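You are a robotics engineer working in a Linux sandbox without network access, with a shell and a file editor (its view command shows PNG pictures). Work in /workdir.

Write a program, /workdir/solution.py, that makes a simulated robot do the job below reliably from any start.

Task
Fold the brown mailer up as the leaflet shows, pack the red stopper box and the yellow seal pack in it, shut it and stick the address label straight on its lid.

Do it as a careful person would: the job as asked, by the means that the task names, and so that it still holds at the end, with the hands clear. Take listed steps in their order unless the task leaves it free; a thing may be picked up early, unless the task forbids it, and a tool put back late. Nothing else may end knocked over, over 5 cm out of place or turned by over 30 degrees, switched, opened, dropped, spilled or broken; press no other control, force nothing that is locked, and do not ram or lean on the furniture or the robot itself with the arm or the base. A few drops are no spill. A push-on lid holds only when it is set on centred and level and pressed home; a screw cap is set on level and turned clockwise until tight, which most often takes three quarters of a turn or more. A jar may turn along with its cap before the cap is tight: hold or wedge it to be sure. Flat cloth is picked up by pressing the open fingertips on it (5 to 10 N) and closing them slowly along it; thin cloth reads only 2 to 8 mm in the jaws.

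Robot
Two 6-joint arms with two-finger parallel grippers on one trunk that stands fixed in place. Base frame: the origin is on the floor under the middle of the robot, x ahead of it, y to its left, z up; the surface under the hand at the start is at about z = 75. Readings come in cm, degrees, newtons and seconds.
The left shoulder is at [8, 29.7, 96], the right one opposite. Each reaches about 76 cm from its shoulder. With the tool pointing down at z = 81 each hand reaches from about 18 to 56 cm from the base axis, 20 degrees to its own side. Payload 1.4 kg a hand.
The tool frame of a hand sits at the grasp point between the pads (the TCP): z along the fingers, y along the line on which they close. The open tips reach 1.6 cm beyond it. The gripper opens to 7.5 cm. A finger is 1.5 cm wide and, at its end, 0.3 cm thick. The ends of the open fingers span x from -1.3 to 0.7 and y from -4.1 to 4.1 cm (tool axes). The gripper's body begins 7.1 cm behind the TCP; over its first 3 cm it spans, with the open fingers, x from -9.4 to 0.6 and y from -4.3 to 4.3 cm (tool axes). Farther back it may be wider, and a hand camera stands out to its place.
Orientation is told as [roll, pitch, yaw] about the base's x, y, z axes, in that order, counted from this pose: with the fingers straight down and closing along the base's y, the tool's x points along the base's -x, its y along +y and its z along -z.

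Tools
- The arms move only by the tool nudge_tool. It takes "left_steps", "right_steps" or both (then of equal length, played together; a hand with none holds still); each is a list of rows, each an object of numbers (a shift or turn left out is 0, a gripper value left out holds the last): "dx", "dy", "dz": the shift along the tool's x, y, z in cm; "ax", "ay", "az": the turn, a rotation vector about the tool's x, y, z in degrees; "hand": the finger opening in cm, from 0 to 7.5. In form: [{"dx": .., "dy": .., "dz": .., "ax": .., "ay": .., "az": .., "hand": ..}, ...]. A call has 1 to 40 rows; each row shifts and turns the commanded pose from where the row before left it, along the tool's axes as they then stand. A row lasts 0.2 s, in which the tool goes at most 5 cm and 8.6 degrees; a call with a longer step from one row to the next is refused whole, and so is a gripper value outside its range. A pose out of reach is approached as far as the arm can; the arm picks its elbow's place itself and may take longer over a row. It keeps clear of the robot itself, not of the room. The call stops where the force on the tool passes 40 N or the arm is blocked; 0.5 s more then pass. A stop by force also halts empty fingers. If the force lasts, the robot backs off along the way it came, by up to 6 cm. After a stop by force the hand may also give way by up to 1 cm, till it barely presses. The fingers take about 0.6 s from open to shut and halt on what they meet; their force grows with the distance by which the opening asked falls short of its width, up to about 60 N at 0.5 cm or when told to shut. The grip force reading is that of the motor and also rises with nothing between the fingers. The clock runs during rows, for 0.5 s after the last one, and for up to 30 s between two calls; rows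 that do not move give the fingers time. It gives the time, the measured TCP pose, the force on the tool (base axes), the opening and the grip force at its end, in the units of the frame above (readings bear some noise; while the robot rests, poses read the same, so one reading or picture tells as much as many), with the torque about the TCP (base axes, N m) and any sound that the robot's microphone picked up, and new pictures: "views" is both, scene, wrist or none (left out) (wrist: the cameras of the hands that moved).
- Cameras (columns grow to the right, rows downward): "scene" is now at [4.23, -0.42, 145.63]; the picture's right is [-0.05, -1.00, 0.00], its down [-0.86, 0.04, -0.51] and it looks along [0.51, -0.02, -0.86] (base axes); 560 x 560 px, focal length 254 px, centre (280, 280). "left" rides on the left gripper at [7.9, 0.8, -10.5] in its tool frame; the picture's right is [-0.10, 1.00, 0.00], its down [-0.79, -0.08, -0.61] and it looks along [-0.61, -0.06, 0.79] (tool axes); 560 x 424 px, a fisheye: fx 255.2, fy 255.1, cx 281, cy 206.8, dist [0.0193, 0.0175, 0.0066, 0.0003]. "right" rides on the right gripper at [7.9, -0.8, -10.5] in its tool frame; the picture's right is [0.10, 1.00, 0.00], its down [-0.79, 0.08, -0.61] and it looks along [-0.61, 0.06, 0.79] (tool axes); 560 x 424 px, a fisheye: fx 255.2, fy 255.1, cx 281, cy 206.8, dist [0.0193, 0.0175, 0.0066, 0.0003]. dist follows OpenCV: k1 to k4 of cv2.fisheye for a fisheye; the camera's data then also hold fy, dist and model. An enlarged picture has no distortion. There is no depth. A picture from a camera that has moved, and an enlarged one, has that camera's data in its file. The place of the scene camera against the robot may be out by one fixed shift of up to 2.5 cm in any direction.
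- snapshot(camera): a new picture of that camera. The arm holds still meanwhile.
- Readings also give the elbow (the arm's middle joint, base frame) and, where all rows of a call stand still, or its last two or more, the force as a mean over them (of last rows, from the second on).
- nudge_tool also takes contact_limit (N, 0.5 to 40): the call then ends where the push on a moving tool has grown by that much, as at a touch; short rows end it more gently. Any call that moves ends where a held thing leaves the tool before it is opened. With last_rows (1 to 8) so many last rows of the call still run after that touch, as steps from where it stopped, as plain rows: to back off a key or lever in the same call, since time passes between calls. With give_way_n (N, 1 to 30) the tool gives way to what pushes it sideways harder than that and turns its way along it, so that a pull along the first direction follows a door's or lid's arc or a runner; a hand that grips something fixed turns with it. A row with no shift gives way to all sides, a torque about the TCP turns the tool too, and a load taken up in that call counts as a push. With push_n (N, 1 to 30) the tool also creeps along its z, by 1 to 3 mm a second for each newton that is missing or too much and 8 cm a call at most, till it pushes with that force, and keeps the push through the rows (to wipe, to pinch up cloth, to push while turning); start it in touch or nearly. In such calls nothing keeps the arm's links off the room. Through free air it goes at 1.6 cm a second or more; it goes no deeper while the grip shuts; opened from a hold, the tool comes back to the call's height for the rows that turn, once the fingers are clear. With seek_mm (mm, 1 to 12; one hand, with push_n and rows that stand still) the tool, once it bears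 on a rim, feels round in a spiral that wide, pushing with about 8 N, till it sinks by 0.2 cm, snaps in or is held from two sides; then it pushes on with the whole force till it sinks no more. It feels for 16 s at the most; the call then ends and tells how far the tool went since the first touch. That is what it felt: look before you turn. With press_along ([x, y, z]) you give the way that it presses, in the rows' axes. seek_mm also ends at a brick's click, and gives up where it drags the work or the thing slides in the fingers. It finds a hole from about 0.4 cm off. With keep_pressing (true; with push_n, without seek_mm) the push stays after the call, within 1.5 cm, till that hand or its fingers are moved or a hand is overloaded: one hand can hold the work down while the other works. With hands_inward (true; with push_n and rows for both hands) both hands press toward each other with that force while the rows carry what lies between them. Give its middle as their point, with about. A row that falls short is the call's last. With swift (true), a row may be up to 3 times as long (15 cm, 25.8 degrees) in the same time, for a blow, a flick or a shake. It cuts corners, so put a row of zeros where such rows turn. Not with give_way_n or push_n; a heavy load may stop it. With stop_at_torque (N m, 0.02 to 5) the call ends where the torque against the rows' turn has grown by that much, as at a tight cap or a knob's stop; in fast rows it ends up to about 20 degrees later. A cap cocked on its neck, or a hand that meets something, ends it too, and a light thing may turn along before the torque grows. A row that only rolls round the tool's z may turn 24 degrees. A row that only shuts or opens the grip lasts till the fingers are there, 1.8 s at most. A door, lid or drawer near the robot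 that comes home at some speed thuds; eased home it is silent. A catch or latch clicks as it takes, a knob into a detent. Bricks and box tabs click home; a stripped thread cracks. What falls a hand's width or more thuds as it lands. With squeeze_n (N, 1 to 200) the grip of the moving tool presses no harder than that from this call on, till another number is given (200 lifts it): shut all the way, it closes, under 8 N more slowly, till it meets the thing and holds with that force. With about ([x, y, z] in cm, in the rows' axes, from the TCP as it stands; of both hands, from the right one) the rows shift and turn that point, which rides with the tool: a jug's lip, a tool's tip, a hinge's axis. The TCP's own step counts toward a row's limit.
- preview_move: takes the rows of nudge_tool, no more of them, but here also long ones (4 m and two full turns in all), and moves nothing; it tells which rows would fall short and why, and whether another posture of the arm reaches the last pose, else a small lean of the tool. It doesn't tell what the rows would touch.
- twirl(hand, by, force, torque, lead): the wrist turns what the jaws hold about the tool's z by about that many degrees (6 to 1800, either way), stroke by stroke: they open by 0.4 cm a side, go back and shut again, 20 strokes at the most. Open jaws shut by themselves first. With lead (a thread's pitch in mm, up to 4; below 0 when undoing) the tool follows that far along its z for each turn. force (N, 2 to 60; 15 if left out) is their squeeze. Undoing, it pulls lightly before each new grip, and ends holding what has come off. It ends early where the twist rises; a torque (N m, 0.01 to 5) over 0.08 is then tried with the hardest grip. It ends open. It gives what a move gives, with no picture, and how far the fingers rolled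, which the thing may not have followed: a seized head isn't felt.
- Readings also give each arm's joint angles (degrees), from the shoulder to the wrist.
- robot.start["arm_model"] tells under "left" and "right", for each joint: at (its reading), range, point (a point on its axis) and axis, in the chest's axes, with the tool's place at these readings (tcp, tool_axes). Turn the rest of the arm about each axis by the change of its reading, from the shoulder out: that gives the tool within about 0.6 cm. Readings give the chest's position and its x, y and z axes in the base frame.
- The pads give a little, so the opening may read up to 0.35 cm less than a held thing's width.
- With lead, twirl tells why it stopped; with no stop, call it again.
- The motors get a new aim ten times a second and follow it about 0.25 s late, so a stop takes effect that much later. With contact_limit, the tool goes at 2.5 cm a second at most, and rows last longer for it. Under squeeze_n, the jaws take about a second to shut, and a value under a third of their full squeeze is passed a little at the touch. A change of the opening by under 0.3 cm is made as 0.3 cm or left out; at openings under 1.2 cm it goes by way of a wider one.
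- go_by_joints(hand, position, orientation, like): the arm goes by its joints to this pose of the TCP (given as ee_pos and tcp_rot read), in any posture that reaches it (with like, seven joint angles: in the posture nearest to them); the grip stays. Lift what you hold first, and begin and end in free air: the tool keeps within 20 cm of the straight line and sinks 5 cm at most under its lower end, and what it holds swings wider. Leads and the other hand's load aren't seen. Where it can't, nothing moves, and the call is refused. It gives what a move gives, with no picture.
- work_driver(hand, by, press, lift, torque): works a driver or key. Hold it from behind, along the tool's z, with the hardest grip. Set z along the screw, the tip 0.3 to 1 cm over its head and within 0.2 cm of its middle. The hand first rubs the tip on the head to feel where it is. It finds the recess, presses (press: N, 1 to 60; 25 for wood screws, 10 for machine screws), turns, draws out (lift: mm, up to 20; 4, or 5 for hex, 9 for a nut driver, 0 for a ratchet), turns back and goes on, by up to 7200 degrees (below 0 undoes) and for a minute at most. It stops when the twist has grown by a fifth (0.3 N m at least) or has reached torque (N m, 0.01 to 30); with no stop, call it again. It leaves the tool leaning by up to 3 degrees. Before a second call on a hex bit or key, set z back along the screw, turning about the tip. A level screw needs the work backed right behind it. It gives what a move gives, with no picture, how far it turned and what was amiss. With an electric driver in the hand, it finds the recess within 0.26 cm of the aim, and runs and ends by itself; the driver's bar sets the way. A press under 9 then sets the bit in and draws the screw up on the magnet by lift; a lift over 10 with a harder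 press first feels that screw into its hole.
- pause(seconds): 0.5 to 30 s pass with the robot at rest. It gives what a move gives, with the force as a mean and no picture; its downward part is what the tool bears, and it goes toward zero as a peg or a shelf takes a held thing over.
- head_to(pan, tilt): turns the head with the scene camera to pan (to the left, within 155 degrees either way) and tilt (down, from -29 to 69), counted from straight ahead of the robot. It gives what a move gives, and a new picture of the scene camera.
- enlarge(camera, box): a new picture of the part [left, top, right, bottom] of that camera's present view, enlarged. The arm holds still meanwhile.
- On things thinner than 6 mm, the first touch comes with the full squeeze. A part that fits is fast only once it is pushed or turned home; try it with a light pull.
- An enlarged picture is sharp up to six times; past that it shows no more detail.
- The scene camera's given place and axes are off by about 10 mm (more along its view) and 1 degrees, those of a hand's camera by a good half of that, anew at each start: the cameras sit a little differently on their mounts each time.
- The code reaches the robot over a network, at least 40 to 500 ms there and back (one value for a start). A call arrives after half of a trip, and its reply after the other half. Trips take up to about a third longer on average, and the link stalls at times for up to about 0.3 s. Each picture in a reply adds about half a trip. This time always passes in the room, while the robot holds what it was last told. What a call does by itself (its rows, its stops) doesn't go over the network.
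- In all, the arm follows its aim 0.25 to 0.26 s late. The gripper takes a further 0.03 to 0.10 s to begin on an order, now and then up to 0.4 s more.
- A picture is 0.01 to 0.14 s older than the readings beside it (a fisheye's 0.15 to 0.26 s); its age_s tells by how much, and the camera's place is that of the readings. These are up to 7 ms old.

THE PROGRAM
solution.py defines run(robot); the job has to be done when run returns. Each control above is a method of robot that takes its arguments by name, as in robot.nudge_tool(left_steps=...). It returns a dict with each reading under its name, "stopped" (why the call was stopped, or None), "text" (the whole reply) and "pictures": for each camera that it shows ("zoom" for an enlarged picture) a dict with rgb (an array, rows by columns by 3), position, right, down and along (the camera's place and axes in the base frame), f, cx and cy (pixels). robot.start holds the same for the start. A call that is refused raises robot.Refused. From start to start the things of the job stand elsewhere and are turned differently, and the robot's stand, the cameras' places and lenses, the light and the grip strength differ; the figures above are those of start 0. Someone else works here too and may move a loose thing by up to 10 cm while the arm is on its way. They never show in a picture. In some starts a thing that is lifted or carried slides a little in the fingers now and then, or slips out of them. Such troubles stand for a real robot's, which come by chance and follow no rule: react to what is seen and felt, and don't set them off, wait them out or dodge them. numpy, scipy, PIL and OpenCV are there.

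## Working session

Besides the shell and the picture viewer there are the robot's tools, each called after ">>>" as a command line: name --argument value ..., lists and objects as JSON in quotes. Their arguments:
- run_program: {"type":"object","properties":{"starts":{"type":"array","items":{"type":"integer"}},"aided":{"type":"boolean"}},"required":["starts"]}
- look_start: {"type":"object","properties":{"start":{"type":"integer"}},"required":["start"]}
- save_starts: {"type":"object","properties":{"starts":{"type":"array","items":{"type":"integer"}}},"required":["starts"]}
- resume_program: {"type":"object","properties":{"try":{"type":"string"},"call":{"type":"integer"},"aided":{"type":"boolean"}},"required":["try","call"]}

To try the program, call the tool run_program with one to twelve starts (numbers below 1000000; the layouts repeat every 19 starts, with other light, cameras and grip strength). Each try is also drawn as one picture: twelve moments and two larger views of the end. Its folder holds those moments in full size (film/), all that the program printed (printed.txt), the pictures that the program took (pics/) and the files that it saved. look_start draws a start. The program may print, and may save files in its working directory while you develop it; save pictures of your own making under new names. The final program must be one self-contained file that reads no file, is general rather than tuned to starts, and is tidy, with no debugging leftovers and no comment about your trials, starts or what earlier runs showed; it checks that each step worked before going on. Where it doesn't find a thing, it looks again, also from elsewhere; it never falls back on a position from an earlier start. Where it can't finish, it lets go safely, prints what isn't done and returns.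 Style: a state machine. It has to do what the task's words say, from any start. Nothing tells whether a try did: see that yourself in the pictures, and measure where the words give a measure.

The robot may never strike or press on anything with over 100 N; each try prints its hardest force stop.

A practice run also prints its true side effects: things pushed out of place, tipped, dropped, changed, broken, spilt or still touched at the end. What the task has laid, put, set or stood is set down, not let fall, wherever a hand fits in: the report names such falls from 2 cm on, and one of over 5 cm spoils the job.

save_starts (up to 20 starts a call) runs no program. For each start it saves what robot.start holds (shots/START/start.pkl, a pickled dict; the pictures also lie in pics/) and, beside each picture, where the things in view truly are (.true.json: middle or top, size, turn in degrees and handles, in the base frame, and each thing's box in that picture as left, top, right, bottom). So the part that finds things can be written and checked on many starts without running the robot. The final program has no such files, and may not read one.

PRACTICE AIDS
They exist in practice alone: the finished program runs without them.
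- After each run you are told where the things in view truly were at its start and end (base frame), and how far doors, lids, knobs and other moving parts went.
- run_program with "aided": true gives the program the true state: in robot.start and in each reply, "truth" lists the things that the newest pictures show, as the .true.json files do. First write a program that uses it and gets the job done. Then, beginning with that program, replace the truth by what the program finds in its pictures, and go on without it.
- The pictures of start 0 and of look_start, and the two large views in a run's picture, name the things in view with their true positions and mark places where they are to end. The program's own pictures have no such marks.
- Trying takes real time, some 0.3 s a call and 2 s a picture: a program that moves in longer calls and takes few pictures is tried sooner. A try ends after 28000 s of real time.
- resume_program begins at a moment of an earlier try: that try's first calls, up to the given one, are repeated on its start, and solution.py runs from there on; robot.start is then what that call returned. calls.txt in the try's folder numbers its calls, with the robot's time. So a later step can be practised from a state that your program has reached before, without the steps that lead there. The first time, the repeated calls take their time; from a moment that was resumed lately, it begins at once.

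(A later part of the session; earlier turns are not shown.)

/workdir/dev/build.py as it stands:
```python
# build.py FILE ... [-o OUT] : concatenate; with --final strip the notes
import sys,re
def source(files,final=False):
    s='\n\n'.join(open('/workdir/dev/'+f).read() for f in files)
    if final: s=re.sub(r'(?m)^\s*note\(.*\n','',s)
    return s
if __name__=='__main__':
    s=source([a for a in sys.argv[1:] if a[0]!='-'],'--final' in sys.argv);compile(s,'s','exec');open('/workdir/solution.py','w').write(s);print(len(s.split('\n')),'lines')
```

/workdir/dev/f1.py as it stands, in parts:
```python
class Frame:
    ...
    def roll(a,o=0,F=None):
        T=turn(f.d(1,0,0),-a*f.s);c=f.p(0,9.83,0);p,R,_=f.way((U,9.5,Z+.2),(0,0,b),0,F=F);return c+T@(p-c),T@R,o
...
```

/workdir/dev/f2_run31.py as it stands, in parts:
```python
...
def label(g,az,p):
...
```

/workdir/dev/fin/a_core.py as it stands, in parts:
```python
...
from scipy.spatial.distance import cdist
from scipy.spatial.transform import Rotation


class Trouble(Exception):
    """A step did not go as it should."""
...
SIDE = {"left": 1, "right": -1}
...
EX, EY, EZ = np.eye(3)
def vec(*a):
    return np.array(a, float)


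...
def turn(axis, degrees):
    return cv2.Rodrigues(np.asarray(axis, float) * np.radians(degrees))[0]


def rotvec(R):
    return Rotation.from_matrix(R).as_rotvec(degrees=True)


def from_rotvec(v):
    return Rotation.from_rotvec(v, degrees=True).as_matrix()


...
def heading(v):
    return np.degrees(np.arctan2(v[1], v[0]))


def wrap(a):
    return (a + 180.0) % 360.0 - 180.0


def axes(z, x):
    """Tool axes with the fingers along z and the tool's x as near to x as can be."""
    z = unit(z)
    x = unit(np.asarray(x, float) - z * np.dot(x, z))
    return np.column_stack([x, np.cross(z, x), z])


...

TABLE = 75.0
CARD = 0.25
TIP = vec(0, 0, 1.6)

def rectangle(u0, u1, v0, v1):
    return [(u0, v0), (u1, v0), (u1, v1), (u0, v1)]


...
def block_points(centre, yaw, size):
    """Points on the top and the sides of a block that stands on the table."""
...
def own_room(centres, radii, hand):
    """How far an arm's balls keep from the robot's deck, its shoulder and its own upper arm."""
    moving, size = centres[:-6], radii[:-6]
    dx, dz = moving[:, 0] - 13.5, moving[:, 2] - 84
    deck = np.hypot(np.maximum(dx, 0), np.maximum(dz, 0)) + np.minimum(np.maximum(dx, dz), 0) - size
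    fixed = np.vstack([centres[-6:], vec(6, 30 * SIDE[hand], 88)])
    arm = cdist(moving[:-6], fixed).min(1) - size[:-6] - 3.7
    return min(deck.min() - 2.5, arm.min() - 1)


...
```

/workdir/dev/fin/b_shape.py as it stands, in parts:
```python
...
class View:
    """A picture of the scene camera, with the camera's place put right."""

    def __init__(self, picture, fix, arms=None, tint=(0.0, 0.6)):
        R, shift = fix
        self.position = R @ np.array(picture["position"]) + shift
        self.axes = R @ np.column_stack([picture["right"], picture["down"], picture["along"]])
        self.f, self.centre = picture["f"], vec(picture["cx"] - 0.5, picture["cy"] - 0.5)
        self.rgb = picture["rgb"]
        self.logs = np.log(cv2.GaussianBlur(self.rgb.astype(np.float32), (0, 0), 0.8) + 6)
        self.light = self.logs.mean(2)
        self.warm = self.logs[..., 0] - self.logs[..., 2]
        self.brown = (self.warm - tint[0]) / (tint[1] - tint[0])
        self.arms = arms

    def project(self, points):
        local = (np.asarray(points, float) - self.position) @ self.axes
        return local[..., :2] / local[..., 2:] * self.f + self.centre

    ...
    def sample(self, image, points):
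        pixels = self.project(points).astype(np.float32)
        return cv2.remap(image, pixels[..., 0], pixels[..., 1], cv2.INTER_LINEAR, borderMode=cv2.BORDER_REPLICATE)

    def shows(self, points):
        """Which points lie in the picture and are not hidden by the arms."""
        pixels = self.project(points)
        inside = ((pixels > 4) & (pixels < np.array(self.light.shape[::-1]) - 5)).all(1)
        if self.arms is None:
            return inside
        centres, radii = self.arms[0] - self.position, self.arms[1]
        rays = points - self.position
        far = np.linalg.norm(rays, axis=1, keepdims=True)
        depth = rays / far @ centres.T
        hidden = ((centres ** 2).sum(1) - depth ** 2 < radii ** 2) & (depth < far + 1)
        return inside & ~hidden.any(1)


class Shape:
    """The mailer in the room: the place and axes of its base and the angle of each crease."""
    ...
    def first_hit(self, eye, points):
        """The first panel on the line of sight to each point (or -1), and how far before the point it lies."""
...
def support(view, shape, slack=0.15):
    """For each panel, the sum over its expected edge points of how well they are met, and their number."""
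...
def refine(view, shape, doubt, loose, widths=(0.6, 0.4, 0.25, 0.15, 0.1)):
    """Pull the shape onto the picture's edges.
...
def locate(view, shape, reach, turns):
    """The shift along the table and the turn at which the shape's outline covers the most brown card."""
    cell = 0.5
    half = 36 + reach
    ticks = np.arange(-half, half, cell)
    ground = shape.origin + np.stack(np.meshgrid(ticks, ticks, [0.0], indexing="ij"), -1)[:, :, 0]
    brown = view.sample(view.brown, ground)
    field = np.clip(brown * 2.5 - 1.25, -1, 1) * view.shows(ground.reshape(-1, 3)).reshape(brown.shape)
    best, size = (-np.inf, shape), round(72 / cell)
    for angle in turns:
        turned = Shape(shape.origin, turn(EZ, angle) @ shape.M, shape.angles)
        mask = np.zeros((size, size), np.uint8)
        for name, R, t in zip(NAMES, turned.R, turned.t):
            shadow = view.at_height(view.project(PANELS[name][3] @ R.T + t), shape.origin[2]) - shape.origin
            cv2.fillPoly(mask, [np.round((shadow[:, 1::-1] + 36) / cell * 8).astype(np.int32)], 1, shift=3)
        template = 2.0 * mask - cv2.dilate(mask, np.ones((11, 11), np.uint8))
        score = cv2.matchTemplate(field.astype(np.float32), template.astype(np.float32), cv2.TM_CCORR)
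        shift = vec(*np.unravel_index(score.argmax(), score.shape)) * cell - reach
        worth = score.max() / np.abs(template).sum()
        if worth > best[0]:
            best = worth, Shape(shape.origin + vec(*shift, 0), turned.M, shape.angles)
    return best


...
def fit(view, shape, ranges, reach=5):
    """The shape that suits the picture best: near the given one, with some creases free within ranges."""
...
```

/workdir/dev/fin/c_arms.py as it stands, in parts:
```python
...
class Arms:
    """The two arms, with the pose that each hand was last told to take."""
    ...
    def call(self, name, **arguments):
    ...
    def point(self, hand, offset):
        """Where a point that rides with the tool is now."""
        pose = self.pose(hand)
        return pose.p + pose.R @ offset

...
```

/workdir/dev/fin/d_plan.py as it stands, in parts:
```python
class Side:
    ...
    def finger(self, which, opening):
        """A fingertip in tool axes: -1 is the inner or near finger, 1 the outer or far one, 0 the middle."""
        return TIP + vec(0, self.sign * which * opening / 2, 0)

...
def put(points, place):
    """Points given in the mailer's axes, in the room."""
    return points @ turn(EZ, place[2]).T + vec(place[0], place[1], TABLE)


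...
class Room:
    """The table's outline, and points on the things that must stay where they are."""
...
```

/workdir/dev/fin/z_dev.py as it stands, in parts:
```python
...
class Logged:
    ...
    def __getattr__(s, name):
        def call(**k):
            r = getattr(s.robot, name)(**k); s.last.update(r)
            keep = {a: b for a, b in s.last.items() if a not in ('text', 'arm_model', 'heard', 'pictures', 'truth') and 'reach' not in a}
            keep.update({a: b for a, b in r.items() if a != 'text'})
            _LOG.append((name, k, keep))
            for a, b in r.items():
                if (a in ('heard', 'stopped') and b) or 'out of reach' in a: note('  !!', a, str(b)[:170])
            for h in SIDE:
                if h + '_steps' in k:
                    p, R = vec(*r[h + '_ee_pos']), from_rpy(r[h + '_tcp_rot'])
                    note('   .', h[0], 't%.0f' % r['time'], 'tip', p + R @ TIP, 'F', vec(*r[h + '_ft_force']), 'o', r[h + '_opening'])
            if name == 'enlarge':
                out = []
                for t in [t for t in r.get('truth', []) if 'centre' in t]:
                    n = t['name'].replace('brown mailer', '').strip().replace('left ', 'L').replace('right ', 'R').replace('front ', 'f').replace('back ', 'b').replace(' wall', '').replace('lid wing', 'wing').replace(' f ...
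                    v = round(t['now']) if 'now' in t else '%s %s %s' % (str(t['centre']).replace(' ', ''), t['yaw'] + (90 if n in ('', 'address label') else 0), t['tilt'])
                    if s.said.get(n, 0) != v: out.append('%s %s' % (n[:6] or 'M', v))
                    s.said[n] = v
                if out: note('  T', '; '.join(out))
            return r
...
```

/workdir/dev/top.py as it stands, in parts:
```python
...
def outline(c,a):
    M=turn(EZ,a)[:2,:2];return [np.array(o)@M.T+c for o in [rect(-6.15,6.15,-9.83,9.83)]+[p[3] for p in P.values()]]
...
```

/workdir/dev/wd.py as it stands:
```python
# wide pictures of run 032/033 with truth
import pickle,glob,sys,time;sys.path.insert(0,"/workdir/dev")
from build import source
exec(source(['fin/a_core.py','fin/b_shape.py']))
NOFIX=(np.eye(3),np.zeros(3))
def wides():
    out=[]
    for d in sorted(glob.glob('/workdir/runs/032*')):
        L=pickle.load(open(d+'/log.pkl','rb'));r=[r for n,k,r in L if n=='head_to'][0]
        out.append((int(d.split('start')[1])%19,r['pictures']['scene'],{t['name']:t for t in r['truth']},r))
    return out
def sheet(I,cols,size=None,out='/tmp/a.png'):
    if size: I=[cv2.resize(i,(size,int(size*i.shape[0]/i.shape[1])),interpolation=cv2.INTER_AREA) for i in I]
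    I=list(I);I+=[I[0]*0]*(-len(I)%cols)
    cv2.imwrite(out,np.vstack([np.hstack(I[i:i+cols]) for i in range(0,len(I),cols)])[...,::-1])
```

View /tmp/a.png

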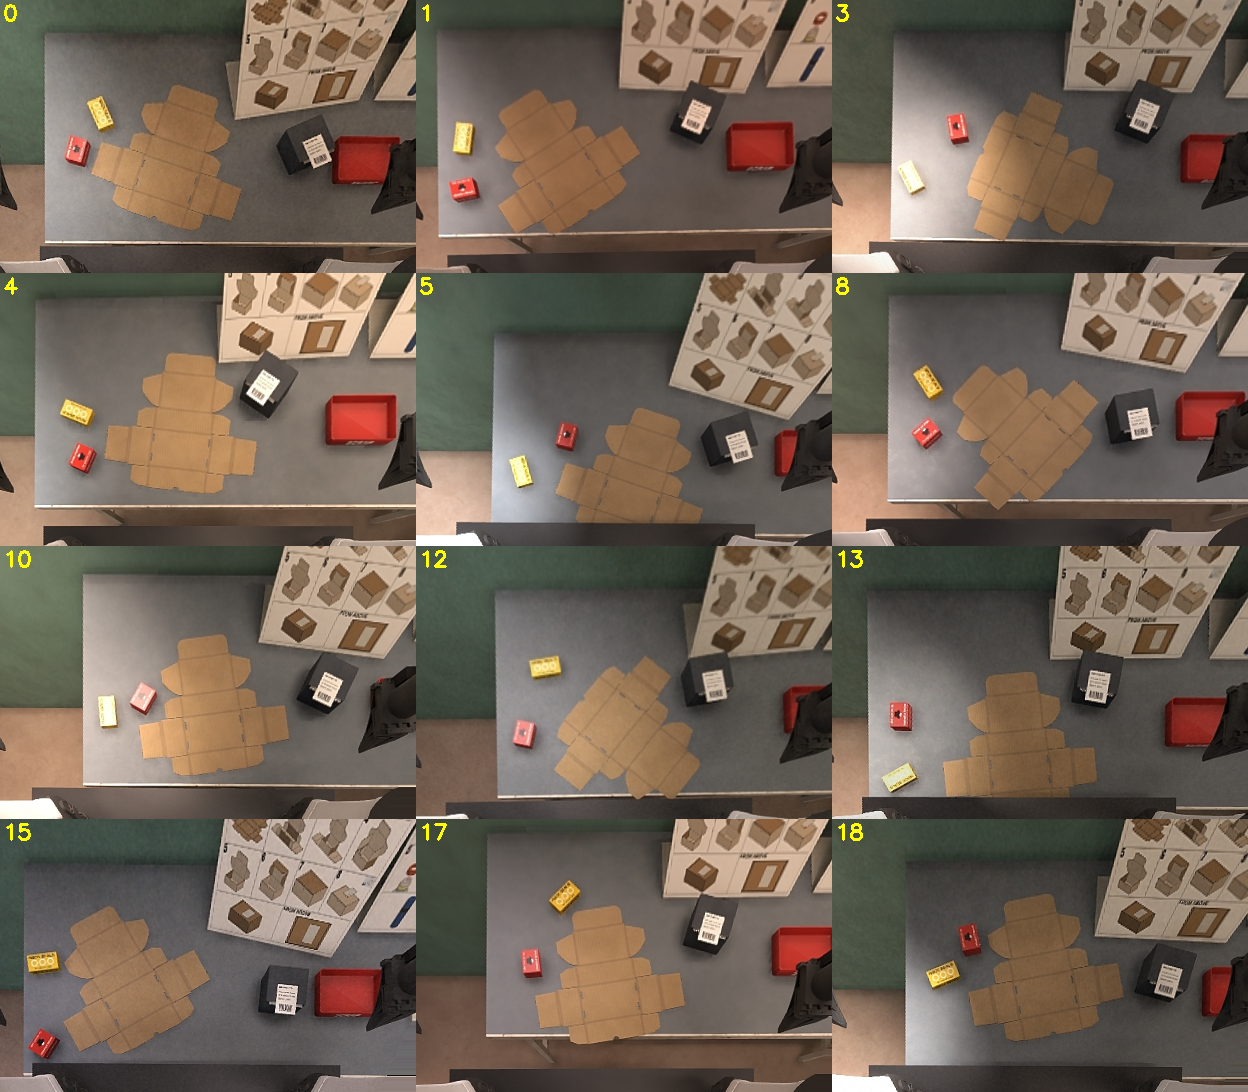

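```bash
cd /workdir/dev; cat > /tmp/v3.py <<'E'
exec(open('wd.py').read())
for k,pic,T,r in wides():
    V=View(pic,NOFIX);X,Y=np.meshgrid(np.arange(-2,2.1,.3),np.arange(-2,2.1,.3));D=np.stack([X,Y,X*0],-1)
    a=V.logs[...,0]-V.logs[...,1];b=V.logs[...,1]-V.logs[...,2];out=[]
    m=T['brown mailer']
    for n,p in (('tab',vec(55,0,75)+vec(20,25,0)),('card',vec(*m['centre'])),('red',vec(*T['red stopper box']['centre'])+EZ*1.4),('yel',vec(*T['yellow seal pack']['centre'])+EZ),('floor',vec(35,60,75)),('wall',vec(75,60,75))):
        out.append('%s %.2f %.2f %.1f'%(n,*[np.median(V.sample(x,p+D)) for x in (a,b,V.light)]))
    print(k,' | '.join(out))
E
python /tmp/v3.py
```

```text
0 tab 0.05 0.06 4.7 | card 0.28 0.39 4.8 | red 0.42 0.09 5.1 | yel 0.10 0.56 5.2 | floor 0.14 0.11 3.8 | wall -0.14 0.18 4.6
1 tab 0.10 0.06 4.4 | card 0.35 0.37 4.7 | red 0.58 0.08 5.0 | yel 0.10 0.44 5.3 | floor 0.26 0.18 4.9 | wall -0.09 0.17 4.6
3 tab 0.05 0.04 4.6 | card 0.28 0.35 4.8 | red 0.62 0.11 5.0 | yel 0.02 0.09 5.5 | floor 0.21 0.15 4.4 | wall -0.03 0.19 4.4
4 tab 0.06 0.07 4.7 | card 0.28 0.39 5.0 | red 0.12 0.04 5.0 | yel 0.09 0.50 5.2 | floor 0.21 0.19 5.0 | wall -0.11 0.19 4.6
5 tab 0.03 0.04 4.4 | card 0.28 0.35 4.7 | red 0.59 0.08 4.6 | yel 0.00 0.26 5.4 | floor 0.06 0.03 4.5 | wall -0.14 0.14 4.7
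8 tab 0.05 0.02 4.5 | card 0.27 0.32 4.8 | red 0.71 0.07 4.9 | yel 0.19 0.65 5.1 | floor 0.25 0.19 5.1 | wall -0.04 0.20 4.5
10 tab 0.06 0.05 5.1 | card 0.28 0.37 4.9 | red 0.20 0.08 5.4 | yel 0.00 0.08 5.5 | floor 0.25 0.23 5.0 | wall -0.09 0.21 4.7
12 tab 0.02 -0.00 4.8 | card 0.23 0.33 4.9 | red 0.36 0.03 5.1 | yel 0.11 0.36 5.0 | floor 0.22 0.17 4.5 | wall -0.16 0.16 4.4
13 tab 0.03 0.04 4.2 | card 0.28 0.38 4.5 | red 0.70 0.10 4.8 | yel -0.00 0.19 5.4 | floor 0.21 0.20 4.9 | wall -0.09 0.18 4.3
15 tab 0.02 -0.02 4.5 | card 0.26 0.30 4.8 | red 1.05 0.08 4.3 | yel 0.20 0.75 5.1 | floor 0.18 0.09 4.5 | wall -0.18 0.10 4.4
17 tab 0.07 0.03 4.7 | card 0.28 0.36 4.9 | red 0.57 0.05 4.9 | yel 0.24 0.72 4.8 | floor 0.25 0.17 4.5 | wall -0.10 0.18 4.2
18 tab 0.02 0.04 4.3 | card 0.27 0.35 4.6 | red 0.78 0.14 4.2 | yel 0.16 0.66 5.2 | floor 0.08 0.05 4.6 | wall -0.09 0.17 4.5
```

```bash
cd /workdir/dev; rm -f /tmp/a.png; cat > /tmp/v4.py <<'E'
exec(open('wd.py').read())
I=[]
for k,pic,T,r in wides():
    V=View(pic,NOFIX)
    for n in ('yellow seal pack','red stopper box'):
        if (k,n[0]) in ((3,'y'),(10,'y'),(10,'r'),(13,'y'),(5,'y'),(4,'r')):
            u,v=V.project(vec(*T[n]['centre'])).astype(int);I.append(cv2.resize(V.rgb[v-26:v+26,u-26:u+26],(200,200),interpolation=cv2.INTER_CUBIC))
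sheet(I,6)
E
python /tmp/v4.py
```

```text
(no output)
```

View /tmp/a.png

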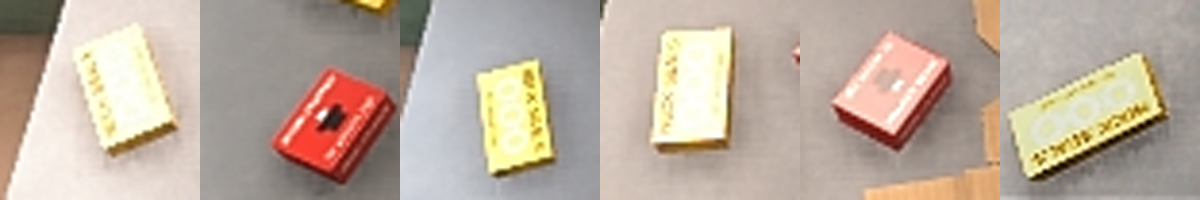

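```bash
cd /workdir/dev; cat > fin/e_eyes.py <<'E'
SIZES = {"yellow seal pack": (9.5, 5.2, 1.8), "red stopper box": (7.5, 5.6, 2.8)}
LABEL = (8.5, 6.0, 0.0)
FEEDER = (12.0, 12.0, 7.5)
Item = namedtuple("Item", "place size")


def corners(size, base=0.0):
    """The corners of a block about the middle of its underside."""
    return np.array(list(itertools.product((-0.5, 0.5), (-0.5, 0.5), (0, 1)))) * size + EZ * base


def disc(radius):
    return cv2.getStructuringElement(cv2.MORPH_ELLIPSE, (2 * int(radius + 0.5) + 1,) * 2)


def ground(low, high, cell, height=0.0):
    """A grid of points over the table."""
    ticks = [np.arange(a, b, cell) for a, b in zip(low, high)]
    return np.stack(np.meshgrid(*ticks, [TABLE + height], indexing="ij"), -1)[:, :, 0]


def outside_of(outline, pixels):
    """How far each pixel lies outside the convex hull of the outline's points."""
    hull = outline[cv2.convexHull(outline.astype(np.float32), returnPoints=False)[:, 0]]
    normals = (np.roll(hull, -1, 0) - hull) @ vec((0, -1), (1, 0))
    normals /= np.linalg.norm(normals, axis=1, keepdims=True) + 1e-9
    return (pixels @ normals.T - (hull * normals).sum(1)).max(1)


def overlay(view, mask, points, corners_at, guesses):
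    """Move a convex thing, from the best of the guesses, till it covers what the mask shows at the points.

    Gives its parameters and the share of overlap.
    """
    pixels, shown = view.project(points), view.sample(mask.astype(np.float32), points[None])[0]

    def cover(x, blur):
        return expit(-outside_of(view.project(corners_at(x)), pixels) / view.scale(points[0]) / blur)

    x = min(guesses, key=lambda guess: np.abs(cover(guess, 0.3) - shown).sum())
    for blur in (0.3, 0.08):
        x = least_squares(lambda x: cover(x, blur) - shown, x, max_nfev=15, x_scale="jac").x
    covered = cover(x, 0.02)
    return x, np.minimum(covered, shown).sum() / max(np.maximum(covered, shown).sum(), 1)


class Eyes:
    """The scene camera, and how to find the things of the job in its pictures."""

    def __init__(self, arms):
        self.arms, self.fix, self.tint, self.overview = arms, (np.eye(3), np.zeros(3)), None, None

    def view(self, picture):
        centres, radii = (np.concatenate(part) for part in zip(*map(self.arms.balls, SIDE)))
        return View(picture, self.fix, (centres, radii + np.where(radii > 3, 1.1, 0.3)), self.tint)

    def wide(self, pan=0, tilt=62):
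        picture = self.arms.call("head_to", pan=pan, tilt=tilt)["pictures"]["scene"]
        if self.tint is None:
            self.tint = View(picture, self.fix).tint
        self.overview = self.view(picture)
        return self.overview

    def close(self, point, size):
        """An enlarged picture, size cm wide, round a point."""
        half = min(round(size / 2 * self.overview.scale(point)), 279)
        left, top = (int(x) for x in np.clip(self.overview.project(point) - half, 0, 559 - 2 * half))
        reply = self.arms.call("enlarge", camera="scene", box=[left, top, left + 2 * half, top + 2 * half])
        return self.view(reply["pictures"]["zoom"])

    def correct(self, T, start, end):
        """Put the camera right, so that what it showed at start it shows at end, turned by T."""
        R, shift = self.fix
        self.fix = T @ R, T @ (shift - start) + end
        self.overview = View(self.overview.picture, self.fix, self.overview.arms, self.tint)

    def find_blank(self):
        """The flat blank. Its size and flatness also tell the camera's height and tilt."""
        worth, shape = locate(self.overview, Shape(vec(38, 2, TABLE), np.eye(3), {}), 20, range(-180, 180, 5))
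        if worth < 0.25:
            return None
        view = self.close(shape.origin + 8 * shape.M[:, 0], 68)
        shape = refine(view, shape, (3, 3, 2, 1, 1, 4), {}, (1.0, 0.6, 0.4, 0.25, 0.15, 0.1))[0]
        met, count = support(view, shape).sum(1)
        note("blank", worth, met / count, shape.origin, rotvec(shape.M))
        if met < 0.6 * count:
            return None
        T = from_rotvec(np.degrees(np.cross(shape.M[:, 2], EZ)))
        origin = (view.position + T @ (shape.origin - view.position)) * vec(1, 1, 0) + EZ * TABLE
        self.correct(T, shape.origin, origin)
        return Shape(origin, turn(EZ, heading(T @ shape.M[:, 0])), {})

    def calibrate(self, blank, hands):
        """Put the camera's place over the table right by the fingertips that hover over the blank."""
        view = self.close(blank.origin + 8 * blank.M[:, 0], 68)
        wedge = np.array([(x, s * y, z) for z, y in ((1.6, 0.25), (-1.2, 0.75), (-5.9, 2.2))
                          for x in (0.6, z - 2.2) for s in (1, -1)])
        rows, errors = [(0, 0, 0.25), (0.1, 0, 0), (0, 0.1, 0)], [0, 0, 0]
        for hand in hands:
            pose, tip = self.arms.pose(hand), self.arms.point(hand, TIP)
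            shift, guesses = np.zeros(2), list(itertools.product(np.arange(-4, 4.1, 0.5), repeat=2))
            for radius in (7, 3.5):
                points = ground(tip[:2] + shift - radius, tip[:2] + shift + radius, radius / 24, tip[2] - TABLE)
                points = points[np.linalg.norm(points[..., :2] - tip[:2] - shift, axis=2) < radius]
                points = points[blank.first_hit(view.position, points)[0] >= 0]
                card = np.percentile(view.sample(view.light, points[None]), 75)
                shift, overlap = overlay(view, view.light < card - 0.45, points,
                                         lambda x: pose.p + wedge @ pose.R.T + vec(*x, 0), guesses)
                guesses = [shift]
            note("fingertip", hand, shift, overlap)
            if overlap > 0.65:
                lever = np.radians(np.cross(EZ, tip - blank.origin))
                rows += [(1, 0, lever[0]), (0, 1, lever[1])]
                errors += list(-shift)
        if len(rows) == 3:
            raise Trouble("did not see the fingertips")
        dx, dy, angle = np.linalg.lstsq(np.array(rows), errors, rcond=None)[0]
        self.correct(turn(EZ, angle), blank.origin, blank.origin + vec(dx, dy, 0))
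        return Shape(blank.origin + vec(dx, dy, 0), turn(EZ, angle) @ blank.M, {})

    def colour_mask(self, view, name):
        red, yellow = np.moveaxis(view.hues, 2, 0)
        if name.startswith("red"):
            return red - 1.4 * np.abs(yellow) > 0.09
        return (yellow - 2.2 * red > 0.13) & (red > -0.11) & (view.light > 3.8)

    def item_at(self, view, name, centre, height=0.0):
        """The item of that colour round centre, and how well it fits."""
        points = ground(centre[:2] - 8, centre[:2] + 8, 0.25, height + 1).reshape(-1, 3)
        points = points[view.shows(points)]
        if len(points) < 1000:
            return None, 0
        glare = view.light > max(5.4, np.median(view.sample(view.light, points[None])) + 0.12)
        mask = (self.colour_mask(view, name) | glare).astype(np.uint8)
        mask = cv2.morphologyEx(mask, cv2.MORPH_OPEN, disc(0.06 * view.scale(centre)))
        mask = ndimage.binary_fill_holes(cv2.morphologyEx(mask, cv2.MORPH_CLOSE, disc(0.9 * view.scale(centre))))
        inside = view.sample(mask.astype(np.float32), points[None])[0] > 0.5
        if inside.sum() < 150:
            return None, 0
        guesses = [vec(*np.median(points[inside], 0)[:2], yaw) for yaw in range(-90, 90, 15)]
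        length, width, thickness = SIZES[name]
        fits = []
        for size, bonus in (((length, width, thickness), 0.03), ((length, thickness, width), 0)):
            place, overlap = overlay(view, mask, points, lambda x: put(corners(size, height), x), guesses)
            fits.append((Item(place, size), overlap + bonus))
        return max(fits, key=lambda fit: fit[1])

    def find_item(self, name, near=None):
        """An item on the table: where it was last, or else anywhere in a new wide picture."""
        def candidates():
            if near is not None:
                yield vec(*near[:2], TABLE)
            view, grid = self.wide(), ground((15, -50), (90, 60), 0.4, 1.5)
            mask = view.sample(self.colour_mask(view, name).astype(np.float32), grid) > 0.5
            mask = cv2.morphologyEx(mask.astype(np.uint8), cv2.MORPH_CLOSE, disc(4))
            _, _, stats, middles = cv2.connectedComponentsWithStats(cv2.morphologyEx(mask, cv2.MORPH_OPEN, disc(2)))
            areas = stats[:, cv2.CC_STAT_AREA] * 0.4 ** 2
            for i in np.argsort(np.abs(np.log(areas / 60)))[:3]:
                if 8 < areas[i] < 140:
                    yield grid[round(middles[i, 1]), round(middles[i, 0])]

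        for centre in candidates():
            for _ in range(2):
                item, overlap = self.item_at(self.close(centre, 26), name, centre)
                note("item", name, item and item.place, overlap)
                if item is None or np.linalg.norm(item.place[:2] - centre[:2]) < 3:
                    break
                centre = vec(*item.place[:2], TABLE)
            if overlap > 0.78:
                return item
        return None

    def paper_at(self, view, points, corners_at, guesses):
        """Fit the label to the white paper that the picture shows at the points."""
        points = points[view.shows(points)]
        if len(points) < 500:
            return guesses[0], 0
        paper = np.percentile(view.sample(view.light, points[None]), 95)
        mask = ndimage.binary_fill_holes((view.light > paper - 0.3) & (view.brown < 0.6)).astype(np.uint8)
        mask = cv2.morphologyEx(mask, cv2.MORPH_CLOSE, disc(0.5 * view.scale(points[0])))
        return overlay(view, ndimage.binary_fill_holes(mask), points, corners_at, guesses)

    def find_label(self):
        """The label's place on its feeder; its heading runs from its free end to the feeder."""
        grid = ground((22, -62), (78, 20), 0.5, FEEDER[2])
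        light, best = self.overview.sample(self.overview.light, grid), (0, None)
        cells = ground((-11, -11), (11.1, 11.1), 0.5) - EZ * TABLE
        for yaw in range(-180, 180, 10):
            along, across, _ = np.moveaxis(np.abs(cells @ turn(EZ, yaw) - vec(0, 0, 0)), 2, 0)
            paper = (along < LABEL[0] / 2) & (across < LABEL[1] / 2)
            feeder = (np.abs(cells @ turn(EZ, yaw)[:, 0] - 4) < 5) & (across < 5.5) & ~paper
            template = paper / paper.sum() - feeder / feeder.sum()
            score = cv2.matchTemplate(light, template.astype(np.float32), cv2.TM_CCORR)
            if score.max() > best[0]:
                best = score.max(), vec(*grid[22:, 22:][np.unravel_index(score.argmax(), score.shape)][:2], yaw)
        worth, place = best
        if worth < 0.7:
            return None
        view = self.close(put(EZ * FEEDER[2], place), 24)
        points = put(ground((-6.5, -5), (6.5, 5), 0.15, FEEDER[2] - TABLE).reshape(-1, 3), place)
        place, overlap = self.paper_at(view, points, lambda x: put(corners(LABEL, FEEDER[2]), x), [place])
        note("label", worth, place, overlap)
        return place if overlap > 0.8 else None

    def map_room(self, blank, items, label):
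        """The table's outline, and points on all that stands on it and is not to be moved."""
        view, cell = self.overview, 0.5
        grid = ground((17.5, -70), (88, 65), cell)
        pixels = view.project(grid.reshape(-1, 3))

        def round_about(points, margin):
            near = outside_of(view.project(points), pixels) < margin * view.scale(points[0])
            return near.reshape(grid.shape[:2])

        logs = view.sample(view.logs, grid)
        steep = sum(ndimage.gaussian_gradient_magnitude(logs[..., i], 0.8) for i in range(3)) > 0.13
        gray = np.linalg.norm(view.sample(cv2.GaussianBlur(view.hues, (0, 0), 1.5), grid), axis=2) < 0.1
        loose = ndimage.binary_dilation((blank.first_hit(view.position, grid.reshape(-1, 3))[0] >= 0)
                                        .reshape(gray.shape), disc(4))
        parts, _ = ndimage.label(ndimage.binary_opening(gray & ~steep, disc(2)))
        beside = parts[ndimage.binary_dilation(loose, disc(3)) & (parts > 0) & (grid[..., 0] > blank.origin[0])]
        table = np.isin(parts, np.flatnonzero(np.bincount(beside, minlength=1) > 20))
        (front, right, _), (back, left, _) = np.percentile(grid[table], (0.2, 99.8), axis=0) + vec((-1,), (1,))
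        feeder = vec(*put(vec(4.15, 0, 0), label)[:2], label[2])
        for item in items:
            loose |= round_about(put(corners(item.size), item.place), 3)
        unknown = ~(table | loose | round_about(put(corners(FEEDER), feeder), 2.5))
        unknown &= view.shows(grid.reshape(-1, 3)).reshape(table.shape) & (grid[..., 0] > front + 3)
        unknown = ndimage.binary_opening(unknown & (grid[..., 1] < left - 3) & (grid[..., 0] < back), disc(5))
        rim = unknown & ~ndimage.binary_erosion(unknown, disc(1))
        low = ndimage.binary_dilation(view.sample(view.hues[..., 0], grid) > 0.6, disc(8))
        fixed = [block_points(feeder, feeder[2], FEEDER), put(corners(LABEL, FEEDER[2]), label)]
        fixed += [grid[rim & (~low | (z < 4))][::2] + EZ * z for z in np.arange(0, 26, 1.75)]
        return Room(rectangle(front, back, right, left), np.vstack(fixed))
E
python - <<'E'
import re
p='/workdir/dev/fin/b_shape.py';s=open(p).read()
s=s.replace('''    def __init__(self, picture, fix, arms=None, tint=(0.0, 0.6)):
        R, shift = fix
''','''    def __init__(self, picture, fix, arms=None, tint=None):
        R, shift = fix
        self.picture, self.arms = picture, arms
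''')
s=s.replace('''        self.rgb = picture["rgb"]
        self.logs = np.log(cv2.GaussianBlur(self.rgb.astype(np.float32), (0, 0), 0.8) + 6)
        self.light = self.logs.mean(2)
        self.warm = self.logs[..., 0] - self.logs[..., 2]
        self.brown = (self.warm - tint[0]) / (tint[1] - tint[0])
        self.arms = arms
''','''        self.logs = np.log(cv2.GaussianBlur(picture["rgb"].astype(np.float32), (0, 0), 0.8) + 6)
        self.light, hues = self.logs.mean(2), -np.diff(self.logs)
        self.tint = self.tint_of(hues) if tint is None else tint
        self.hues = hues - self.tint[0]
        self.brown = self.hues.sum(2) / self.tint[1]

    def tint_of(self, hues):
        """The hue of the gray table, and how much warmer the card is."""
        hues = self.sample(hues, ground((25, -25), (65, 32), 0.5)).reshape(-1, 2)
        warm = hues.sum(1)
        card = warm > np.percentile(warm, 10) + 0.35
        gray = np.median(hues[~card], 0)
        return gray, np.median(warm[card]) - gray.sum() if card.any() else 0.55

    def scale(self, point):
        """Pixels to the cm at a point."""
        return self.f / ((point - self.position) @ self.axes[:, 2])
''')
s=s.replace('''    ticks = np.arange(-half, half, cell)
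    ground = shape.origin + np.stack(np.meshgrid(ticks, ticks, [0.0], indexing="ij"), -1)[:, :, 0]
    brown = view.sample(view.brown, ground)
    field = np.clip(brown * 2.5 - 1.25, -1, 1) * view.shows(ground.reshape(-1, 3)).reshape(brown.shape)
''','''    grid = ground(shape.origin[:2] - half, shape.origin[:2] + half, cell)
    brown = view.sample(view.brown, grid)
    field = np.clip(brown * 2.5 - 1.25, -1, 1) * view.shows(grid.reshape(-1, 3)).reshape(brown.shape)
''')
s=s.replace('''        if self.arms is None:
            return inside
''','''        inside &= points[:, 0] > DECK[0] + 2.5 + (DECK[1] - points[:, 2]) / 7
''')
open(p,'w').write(s)
p='/workdir/dev/fin/a_core.py';s=open(p).read()
s=s.replace("from scipy.spatial.transform import Rotation\n","from scipy.spatial.transform import Rotation\nfrom scipy.special import expit\n")
s=s.replace("TABLE = 75.0\n","TABLE = 75.0\nDECK = (13.5, 84.0)\n").replace("moving[:, 0] - 13.5, moving[:, 2] - 84","moving[:, 0] - DECK[0], moving[:, 2] - DECK[1]")
open(p,'w').write(s)
E
cat > wd.py <<'E'
# wide pictures of run 032/033 with truth; Replay = fake arms that emulate zooms by upscaling
import pickle,glob,sys,time;sys.path.insert(0,"/workdir/dev")
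from build import source
exec(source(['fin/a_core.py','fin/b_shape.py','fin/c_arms.py','fin/d_plan.py','fin/e_eyes.py']))
QUIET=0
def note(*a):
    if not QUIET: print('   ',*['%.2f'%x if isinstance(x,float) else np.round(x,1) if isinstance(x,np.ndarray) else x for x in a])
NOFIX=(np.eye(3),np.zeros(3))
def wides():
    out=[]
    for d in sorted(glob.glob('/workdir/runs/032*')):
        L=pickle.load(open(d+'/log.pkl','rb'));r=[r for n,k,r in L if n=='head_to'][0]
        out.append((int(d.split('start')[1])%19,r['pictures']['scene'],{t['name']:t for t in r['truth']},r))
    return out
class Fake:
    Refused=KeyError
    def __init__(s,r,pic): s.start=r;s.pic=pic;s.queue=[]
    def head_to(s,**k): return dict(pictures=dict(scene=s.pic))
    def enlarge(s,camera,box):
        if s.queue: return s.queue.pop(0)
        l,t,r,b=box;p=dict(s.pic);k=560/(r-l);p.update(rgb=cv2.resize(p['rgb'][t:b,l:r],(560,560),interpolation=cv2.INTER_CUBIC),f=p['f']*k,cx=(p['cx']-l)*k,cy=(p['cy']-t)*k);return dict(pictures=dict(zoom=p))
def sheet(I,cols,size=None,out='/tmp/a.png'):
    if size: I=[cv2.resize(i,(size,int(size*i.shape[0]/i.shape[1])),interpolation=cv2.INTER_AREA) for i in I]
    I=list(I);I+=[I[0]*0]*(-len(I)%cols)
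    cv2.imwrite(out,np.vstack([np.hstack(I[i:i+cols]) for i in range(0,len(I),cols)])[...,::-1])
E
cat > /tmp/v5.py <<'E'
exec(open('/workdir/dev/wd.py').read())
I=[];QUIET=len(sys.argv)>1;ROOMS={}
for k,pic,T,r in wides():
    t0=time.time();E=Eyes(Arms(Fake(r,pic)));E.wide();B=E.find_blank();m=T['brown mailer']
    if B is None: print(k,'NO BLANK');continue
    e0=np.r_[B.origin[:2]-m['centre'][:2],wrap(heading(B.M[:,0])-m['yaw']-90)]
    E.correct(turn(EZ,-e0[2]),B.origin,vec(*m['centre'][:2],75));B=Shape(vec(*m['centre'][:2],75),turn(EZ,m['yaw']+90),{})
    items={n:E.find_item(n) for n in SIZES};lab=E.find_label();out=[]
    for n,it in items.items(): out.append(None if it is None else (np.round(np.r_[it.place[:2]-T[n]['centre'][:2],wrap(2*(it.place[2]-T[n]['yaw']))/2],1).tolist(),it.size[2]))
    l=T['address label'];out.append(None if lab is None else np.round(np.r_[lab[:2]-l['centre'][:2],wrap(lab[2]-l['yaw']-90)],1).tolist())
    room=E.map_room(B,[i for i in items.values() if i],lab);ROOMS[k]=(room.outline,room.fixed)
    print(k,np.round(e0,1),*out,np.round(room.outline[[0,2]].ravel()),'%.1fs'%(time.time()-t0))
    V=E.overview;X,Y=np.meshgrid(np.arange(100,10,-.33),np.arange(62,-75,-.33),indexing='ij');im=V.sample(pic['rgb'],np.stack([X,Y,X*0+75],-1));px=lambda p:(int((62-p[1])/.33),int((100-p[0])/.33))
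    cv2.rectangle(im,px(room.outline[0]),px(room.outline[2]),(0,255,0))
    for p in room.fixed: cv2.circle(im,px(p),1,(0,0,255) if p[2]<80 else (255,0,255),-1)
    cv2.putText(im,str(k),(3,20),0,.7,(255,255,0),2);I.append(im)
sheet(I,4,310);pickle.dump(ROOMS,open('/workdir/dev/rooms.pkl','wb'))
E
rm -f /tmp/a.png; python /tmp/v5.py 2>&1 | tail -90 | cut -c1-180
```

```text
    blank 0.87 0.41 [40.2  7.  74.6] [ -0.   -0.1 -18.5]
0 NO BLANK
    blank 0.87 0.36 [40.9 11.5 74.4] [-0.   0.3 32.8]
1 NO BLANK
    blank 0.89 0.42 [45.1  1.  74.5] [   0.    -0.4 -112.9]
3 NO BLANK
    blank 0.92 0.41 [41.2  2.6 75.5] [ 0.   0.3 -6.5]
4 NO BLANK
    blank 0.71 0.34 [24.9 -8.3 73.7] [  0.    0.4 -18.9]
5 NO BLANK
    blank 0.83 0.34 [43.4 -5.2 74.4] [-0.1  0.1 47.1]
8 NO BLANK
    blank 0.89 0.46 [38.6 -8.5 74.8] [-0.1  0.2  7.7]
10 NO BLANK
    blank 0.87 0.34 [42.  -2.8 74.3] [ 1.000e-01 -1.000e-01 -1.285e+02]
12 NO BLANK
    blank 0.80 0.41 [24.8 -0.  76.9] [-0.1  0.   5.6]
13 NO BLANK
    blank 0.92 0.54 [39.6 16.7 75.8] [ 0.   0.2 29. ]
15 NO BLANK
    blank 0.81 0.43 [40.2 -1.9 74.6] [-0.2  0.8  9. ]
17 NO BLANK
    blank 0.92 0.49 [40.9 -8.2 77. ] [-0.4  0.  10.8]
18 NO BLANK
Traceback (most recent call last):
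  File "/tmp/v5.py", line 17, in <module>
    sheet(I,4,310);pickle.dump(ROOMS,open('/workdir/dev/rooms.pkl','wb'))
    ~~~~~^^^^^^^^^
  File "<string>", line 24, in sheet
IndexError: list index out of range
```

```bash
cd /workdir/dev; sed -i 's/if met < 0.6 \* count:/if met < 0.3 * count:/' fin/e_eyes.py; rm -f /tmp/a.png; python /tmp/v5.py q 2>&1 | tail -30 | cut -c1-180
```

```text
0 [ 0.  -1.3 -0.5] ([0.2, 0.3, -2.3], 1.8) ([0.1, 0.2, 0.4], 2.8) [0.0, 0.8, 179.8] [ 20. -70.  88.  50.] 1.8s
1 [-1.5  1.3  0.8] ([0.3, 0.4, -0.8], 1.8) ([0.2, 0.2, 0.2], 2.8) [0.1, 0.3, 179.8] [ 26. -71.  88.  54.] 1.4s
3 [ 0.6 -0.3 -0.9] ([0.4, -0.2, 0.9], 1.8) ([0.3, -0.2, -4.0], 2.8) [0.1, -0.0, -179.5] [ 20. -71.  88.  44.] 1.6s
4 [-1.7 -2.7  0.5] ([0.2, -0.5, -1.2], 1.8) ([0.3, -0.5, 0.5], 2.8) [-0.0, 0.1, 179.1] [ 25. -71.  88.  53.] 1.4s
5 [-0.6 -0.3 -0.9] ([-0.1, -0.4, 0.2], 1.8) ([-0.3, -0.1, -2.5], 2.8) [0.5, 0.5, 1.3] [ 16. -71.  84.  38.] 1.7s
Traceback (most recent call last):
  File "/tmp/v5.py", line 11, in <module>
    room=E.map_room(B,[i for i in items.values() if i],lab);ROOMS[k]=(room.outline,room.fixed)
  File "<string>", line 1010, in map_room
  File "<string>", line 668, in put
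TypeError: 'NoneType' object is not subscriptable
```

View /tmp/a.png

```text
The path /tmp/a.png does not exist. Please provide a valid path.
```

```bash
cd /workdir/dev; python - <<'E'
p='/workdir/dev/fin/e_eyes.py';s=open(p).read()
s=s.replace('''        for yaw in range(-180, 180, 10):
            along, across, _ = np.moveaxis(np.abs(cells @ turn(EZ, yaw) - vec(0, 0, 0)), 2, 0)
            paper = (along < LABEL[0] / 2) & (across < LABEL[1] / 2)
            feeder = (np.abs(cells @ turn(EZ, yaw)[:, 0] - 4) < 5) & (across < 5.5) & ~paper
''','''        for yaw in range(-80, 81, 10):
            along, across, _ = np.moveaxis(cells @ turn(EZ, yaw), 2, 0)
            paper = (np.abs(along) < LABEL[0] / 2) & (np.abs(across) < LABEL[1] / 2)
            feeder = (np.abs(along - 2) < 7) & (np.abs(across) < 5.5) & ~paper
''')
open(p,'w').write(s)
E
python /tmp/v5.py 2>&1 | grep -v "item\|blank" | tail -30 | cut -c1-180
```

```text
    label 0.9756757 [ 45.8 -36.8  23.7] 0.97
0 [ 0.  -1.3 -0.5] ([0.2, 0.3, -2.3], 1.8) ([0.1, 0.2, 0.4], 2.8) [0.0, 0.8, -0.3] [ 20. -70.  88.  50.] 1.6s
    label 1.0218095 [ 57.2 -28.8 -24.1] 0.97
1 [-1.5  1.3  0.8] ([0.3, 0.4, -0.8], 1.8) ([0.2, 0.2, 0.2], 2.8) [0.1, 0.3, -0.1] [ 26. -71.  88.  54.] 1.6s
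    label 1.0826316 [ 55.6 -36.  -21.8] 0.97
3 [ 0.6 -0.3 -0.9] ([0.4, -0.2, 0.9], 1.8) ([0.3, -0.2, -4.0], 2.8) [0.1, -0.0, 0.2] [ 20. -71.  88.  44.] 1.5s
    label 0.9636967 [ 57.5 -19.4 -35.7] 0.96
4 [-1.7 -2.7  0.5] ([0.2, -0.5, -1.2], 1.8) ([0.3, -0.5, 0.5], 2.8) [-0.1, 0.1, -0.7] [ 25. -71.  88.  53.] 1.5s
    label 0.93793046 [ 41.  -40.3  18. ] 0.98
5 [-0.6 -0.3 -0.9] ([-0.1, -0.4, 0.2], 1.8) ([-0.3, -0.1, -2.5], 2.8) [0.5, 0.5, 1.0] [ 16. -71.  84.  38.] 1.5s
    label 0.9394634 [ 45.7 -36.2  10.2] 0.97
8 [0.2 0.8 0.1] ([0.3, -0.3, 1.9], 1.8) ([0.3, -0.2, 5.5], 2.8) [0.2, 0.1, 0.2] [ 26. -71.  88.  44.] 1.6s
    label 1.0249711 [ 46.6 -42.5 -24.9] 0.96
10 [ 1.5  1.5 -0.3] ([0.2, -0.2, 0.3], 1.8) ([0.0, -0.3, -0.5], 2.8) [-0.3, 0.5, 0.1] [ 20. -71.  88.  34.] 1.5s
    label 0.9744938 [ 50.8 -34.8  10. ] 0.97
12 [-2.1  2.   0.5] ([-0.1, 0.0, -1.1], 1.8) ([0.0, -0.1, 0.8], 2.8) [-0.0, 0.4, 1.0] [ 20. -71.  88.  34.] 1.6s
    label 1.0945756 [ 48.6 -22.2 -10. ] 0.96
13 [-1.5  0.3 -0.4] ([0.1, -0.2, -0.6], 1.8) ([-0.0, -0.1, -1.0], 2.8) [-0.2, 0.3, -0.0] [ 16. -71.  85.  50.] 1.5s
    label 1.0064805 [ 36.  -28.5  -6.1] 0.95
15 [ 0.5  0.  -0. ] ([0.3, 0.2, -1.3], 1.8) ([0.5, -0.1, -2.0], 2.8) [-0.4, 0.9, -1.1] [ 16. -71.  85.  54.] 1.6s
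    label 1.0265578 [ 59.2 -32.7 -16.5] 0.96
17 [-0.2  1.2 -0. ] ([-0.1, -0.1, -0.5], 1.8) ([0.0, -0.2, -2.3], 2.8) [-0.2, 0.5, 0.5] [ 30. -70.  88.  38.] 1.5s
    label 1.027719 [ 41.5 -40.8 -16.1] 0.96
18 [-0.6 -0.8 -0.2] ([0.2, -0.4, -2.2], 1.8) ([0.1, -0.3, -4.4], 2.8) [-0.2, 0.5, -1.1] [ 16. -71.  85.  39.] 1.7s
```

View /tmp/a.png

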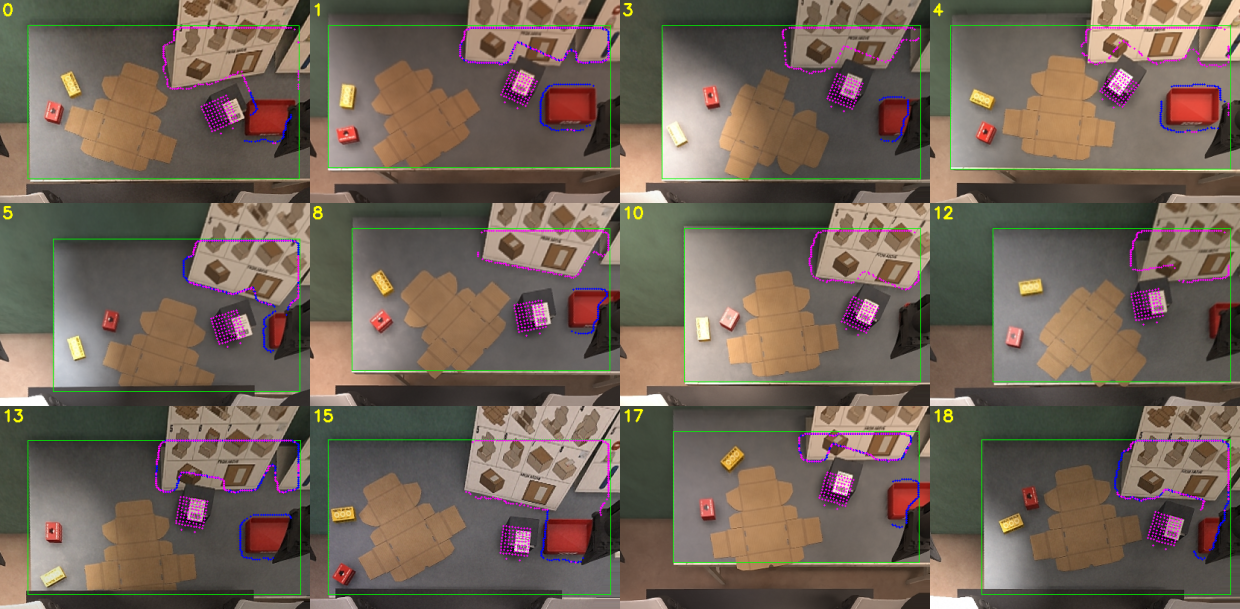

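```bash
cd /workdir/dev; sed -i 's/if worth < 0.7:/if worth < 0.5:/' fin/e_eyes.py; cat > /tmp/v6.py <<'E'
exec(open('/workdir/dev/wd.py').read())
L=pickle.load(open(glob.glob('/workdir/runs/033*/log.pkl')[0],'rb'));R=lambda i:L[i-1][2];T={t['name']:t for t in R(3)['truth']};m=T['brown mailer']
for call in (10,13,15):
    F=Fake(R(3),R(3)['pictures']['scene']);A=Arms(F);E=Eyes(A);E.wide();F.queue=[R(7)];B=E.find_blank()
    print('before',np.round(np.r_[B.origin[:2]-m['centre'][:2],wrap(heading(B.M[:,0])-m['yaw']-90)],2))
    F.queue=[R(call)];t=time.time();B=E.calibrate(B,SIDE);print('after',np.round(np.r_[B.origin[:2]-m['centre'][:2],wrap(heading(B.M[:,0])-m['yaw']-90)],2),time.time()-t)
    for n,c in (('red stopper box',4),('yellow seal pack',5)):
        F.queue=[R(c)];it=E.find_item(n,T[n]['centre']);print(n,np.round(np.r_[it.place[:2]-T[n]['centre'][:2],wrap(2*(it.place[2]-T[n]['yaw']))/2],2),it.size)
    F.queue=[R(6)];lab=E.find_label();l=T['address label'];print('label',np.round(np.r_[lab[:2]-l['centre'][:2],wrap(lab[2]-l['yaw']-90)],2))
E
python /tmp/v6.py 2>&1 | cut -c1-150
```

```text
    blank 0.87 0.74 [42.  -2.8 74.3] [-0.000e+00  1.000e-01 -1.285e+02]
before [-1.84  1.8   0.51]
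    fingertip left [-2.9  2.2] 0.84
    fingertip right [-1.5  1. ] 0.91
after [ 0.5   0.05 -1.38] 0.2908823490142822
    item red stopper box [ 40.8  24.2 -13.8] 1.01
red stopper box [ 1.01 -0.03 -0.76] (7.5, 5.6, 2.8)
    item yellow seal pack [ 62.7  16.8 -82.2] 1.01
yellow seal pack [ 0.7  -0.39 -1.22] (9.5, 5.2, 1.8)
    label 0.9987436 [ 50.6 -35.    8.4] 0.97
label [-0.18  0.18 -0.58]
    blank 0.87 0.74 [42.  -2.8 74.3] [-0.000e+00  1.000e-01 -1.285e+02]
before [-1.84  1.8   0.51]
    fingertip left [-2.3  2.9] 0.89
    fingertip right [-1.7  1.5] 0.86
after [ 0.18 -0.31 -0.22] 0.3332183361053467
    item red stopper box [ 39.9  23.7 -12.9] 1.01
red stopper box [ 0.12 -0.46  0.12] (7.5, 5.6, 2.8)
    item yellow seal pack [ 61.9  16.8 -81. ] 1.01
yellow seal pack [-0.05 -0.38 -0.05] (9.5, 5.2, 1.8)
    label 0.9893477 [ 50.9 -35.2   9.8] 0.98
label [ 0.12 -0.05  0.79]
    blank 0.87 0.74 [42.  -2.8 74.3] [-0.000e+00  1.000e-01 -1.285e+02]
before [-1.84  1.8   0.51]
    fingertip left [-2.5  2.8] 0.85
    fingertip right [-2.5  1.8] 0.80
after [ 0.69 -0.49  0.4 ] 0.32155370712280273
    item red stopper box [ 40.1  23.5 -11.9] 1.01
red stopper box [ 0.3  -0.69  1.15] (7.5, 5.6, 2.8)
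    item yellow seal pack [ 62.2  16.8 -80.5] 1.00
yellow seal pack [ 0.22 -0.38  0.53] (9.5, 5.2, 1.8)
    label 0.9799539 [ 51.8 -35.4  10.1] 0.97
label [ 0.98 -0.16  1.15]
```

```bash
cd /workdir/dev; rm -f /tmp/a.png; cat > /tmp/v7.py <<'E'
exec(open('/workdir/dev/wd.py').read())
L=pickle.load(open(glob.glob('/workdir/runs/033*/log.pkl')[0],'rb'));R=lambda i:L[i-1][2];T={t['name']:t for t in R(3)['truth']};m=T['brown mailer'];QUIET=1;I=[]
for call in (10,13,15):
    F=Fake(R(3),R(3)['pictures']['scene']);A=Arms(F);E=Eyes(A);E.wide();F.queue=[R(7)];B=E.find_blank()
    E.correct(turn(EZ,-wrap(heading(B.M[:,0])-m['yaw']-90)),B.origin,vec(*m['centre'][:2],75));F.queue=[R(call)];V=E.close(B.origin,68)
    wedge=np.array([(x,s*y,z) for z,y in ((1.6,0.25),(-1.2,0.75),(-5.9,2.2)) for x in (0.6,z-2.2) for s in (1,-1)])
    for h in SIDE:
        P=A.pose(h);u,v=V.project(A.point(h,TIP)).astype(int);im=cv2.resize(V.picture['rgb'][v-50:v+40,u-45:u+45],None,fx=4,fy=4,interpolation=cv2.INTER_CUBIC);im=np.uint8(255*(im/255.)**.7)
        q=(V.project(P.p+wedge@P.R.T)-(u-45,v-50)+.5)*4;cv2.polylines(im,[cv2.convexHull(q.astype(np.int32))],True,(0,255,0));I.append(im)
sheet(I[::2]+I[1::2],3)
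E
python /tmp/v7.py
```

```text
(no output)
```

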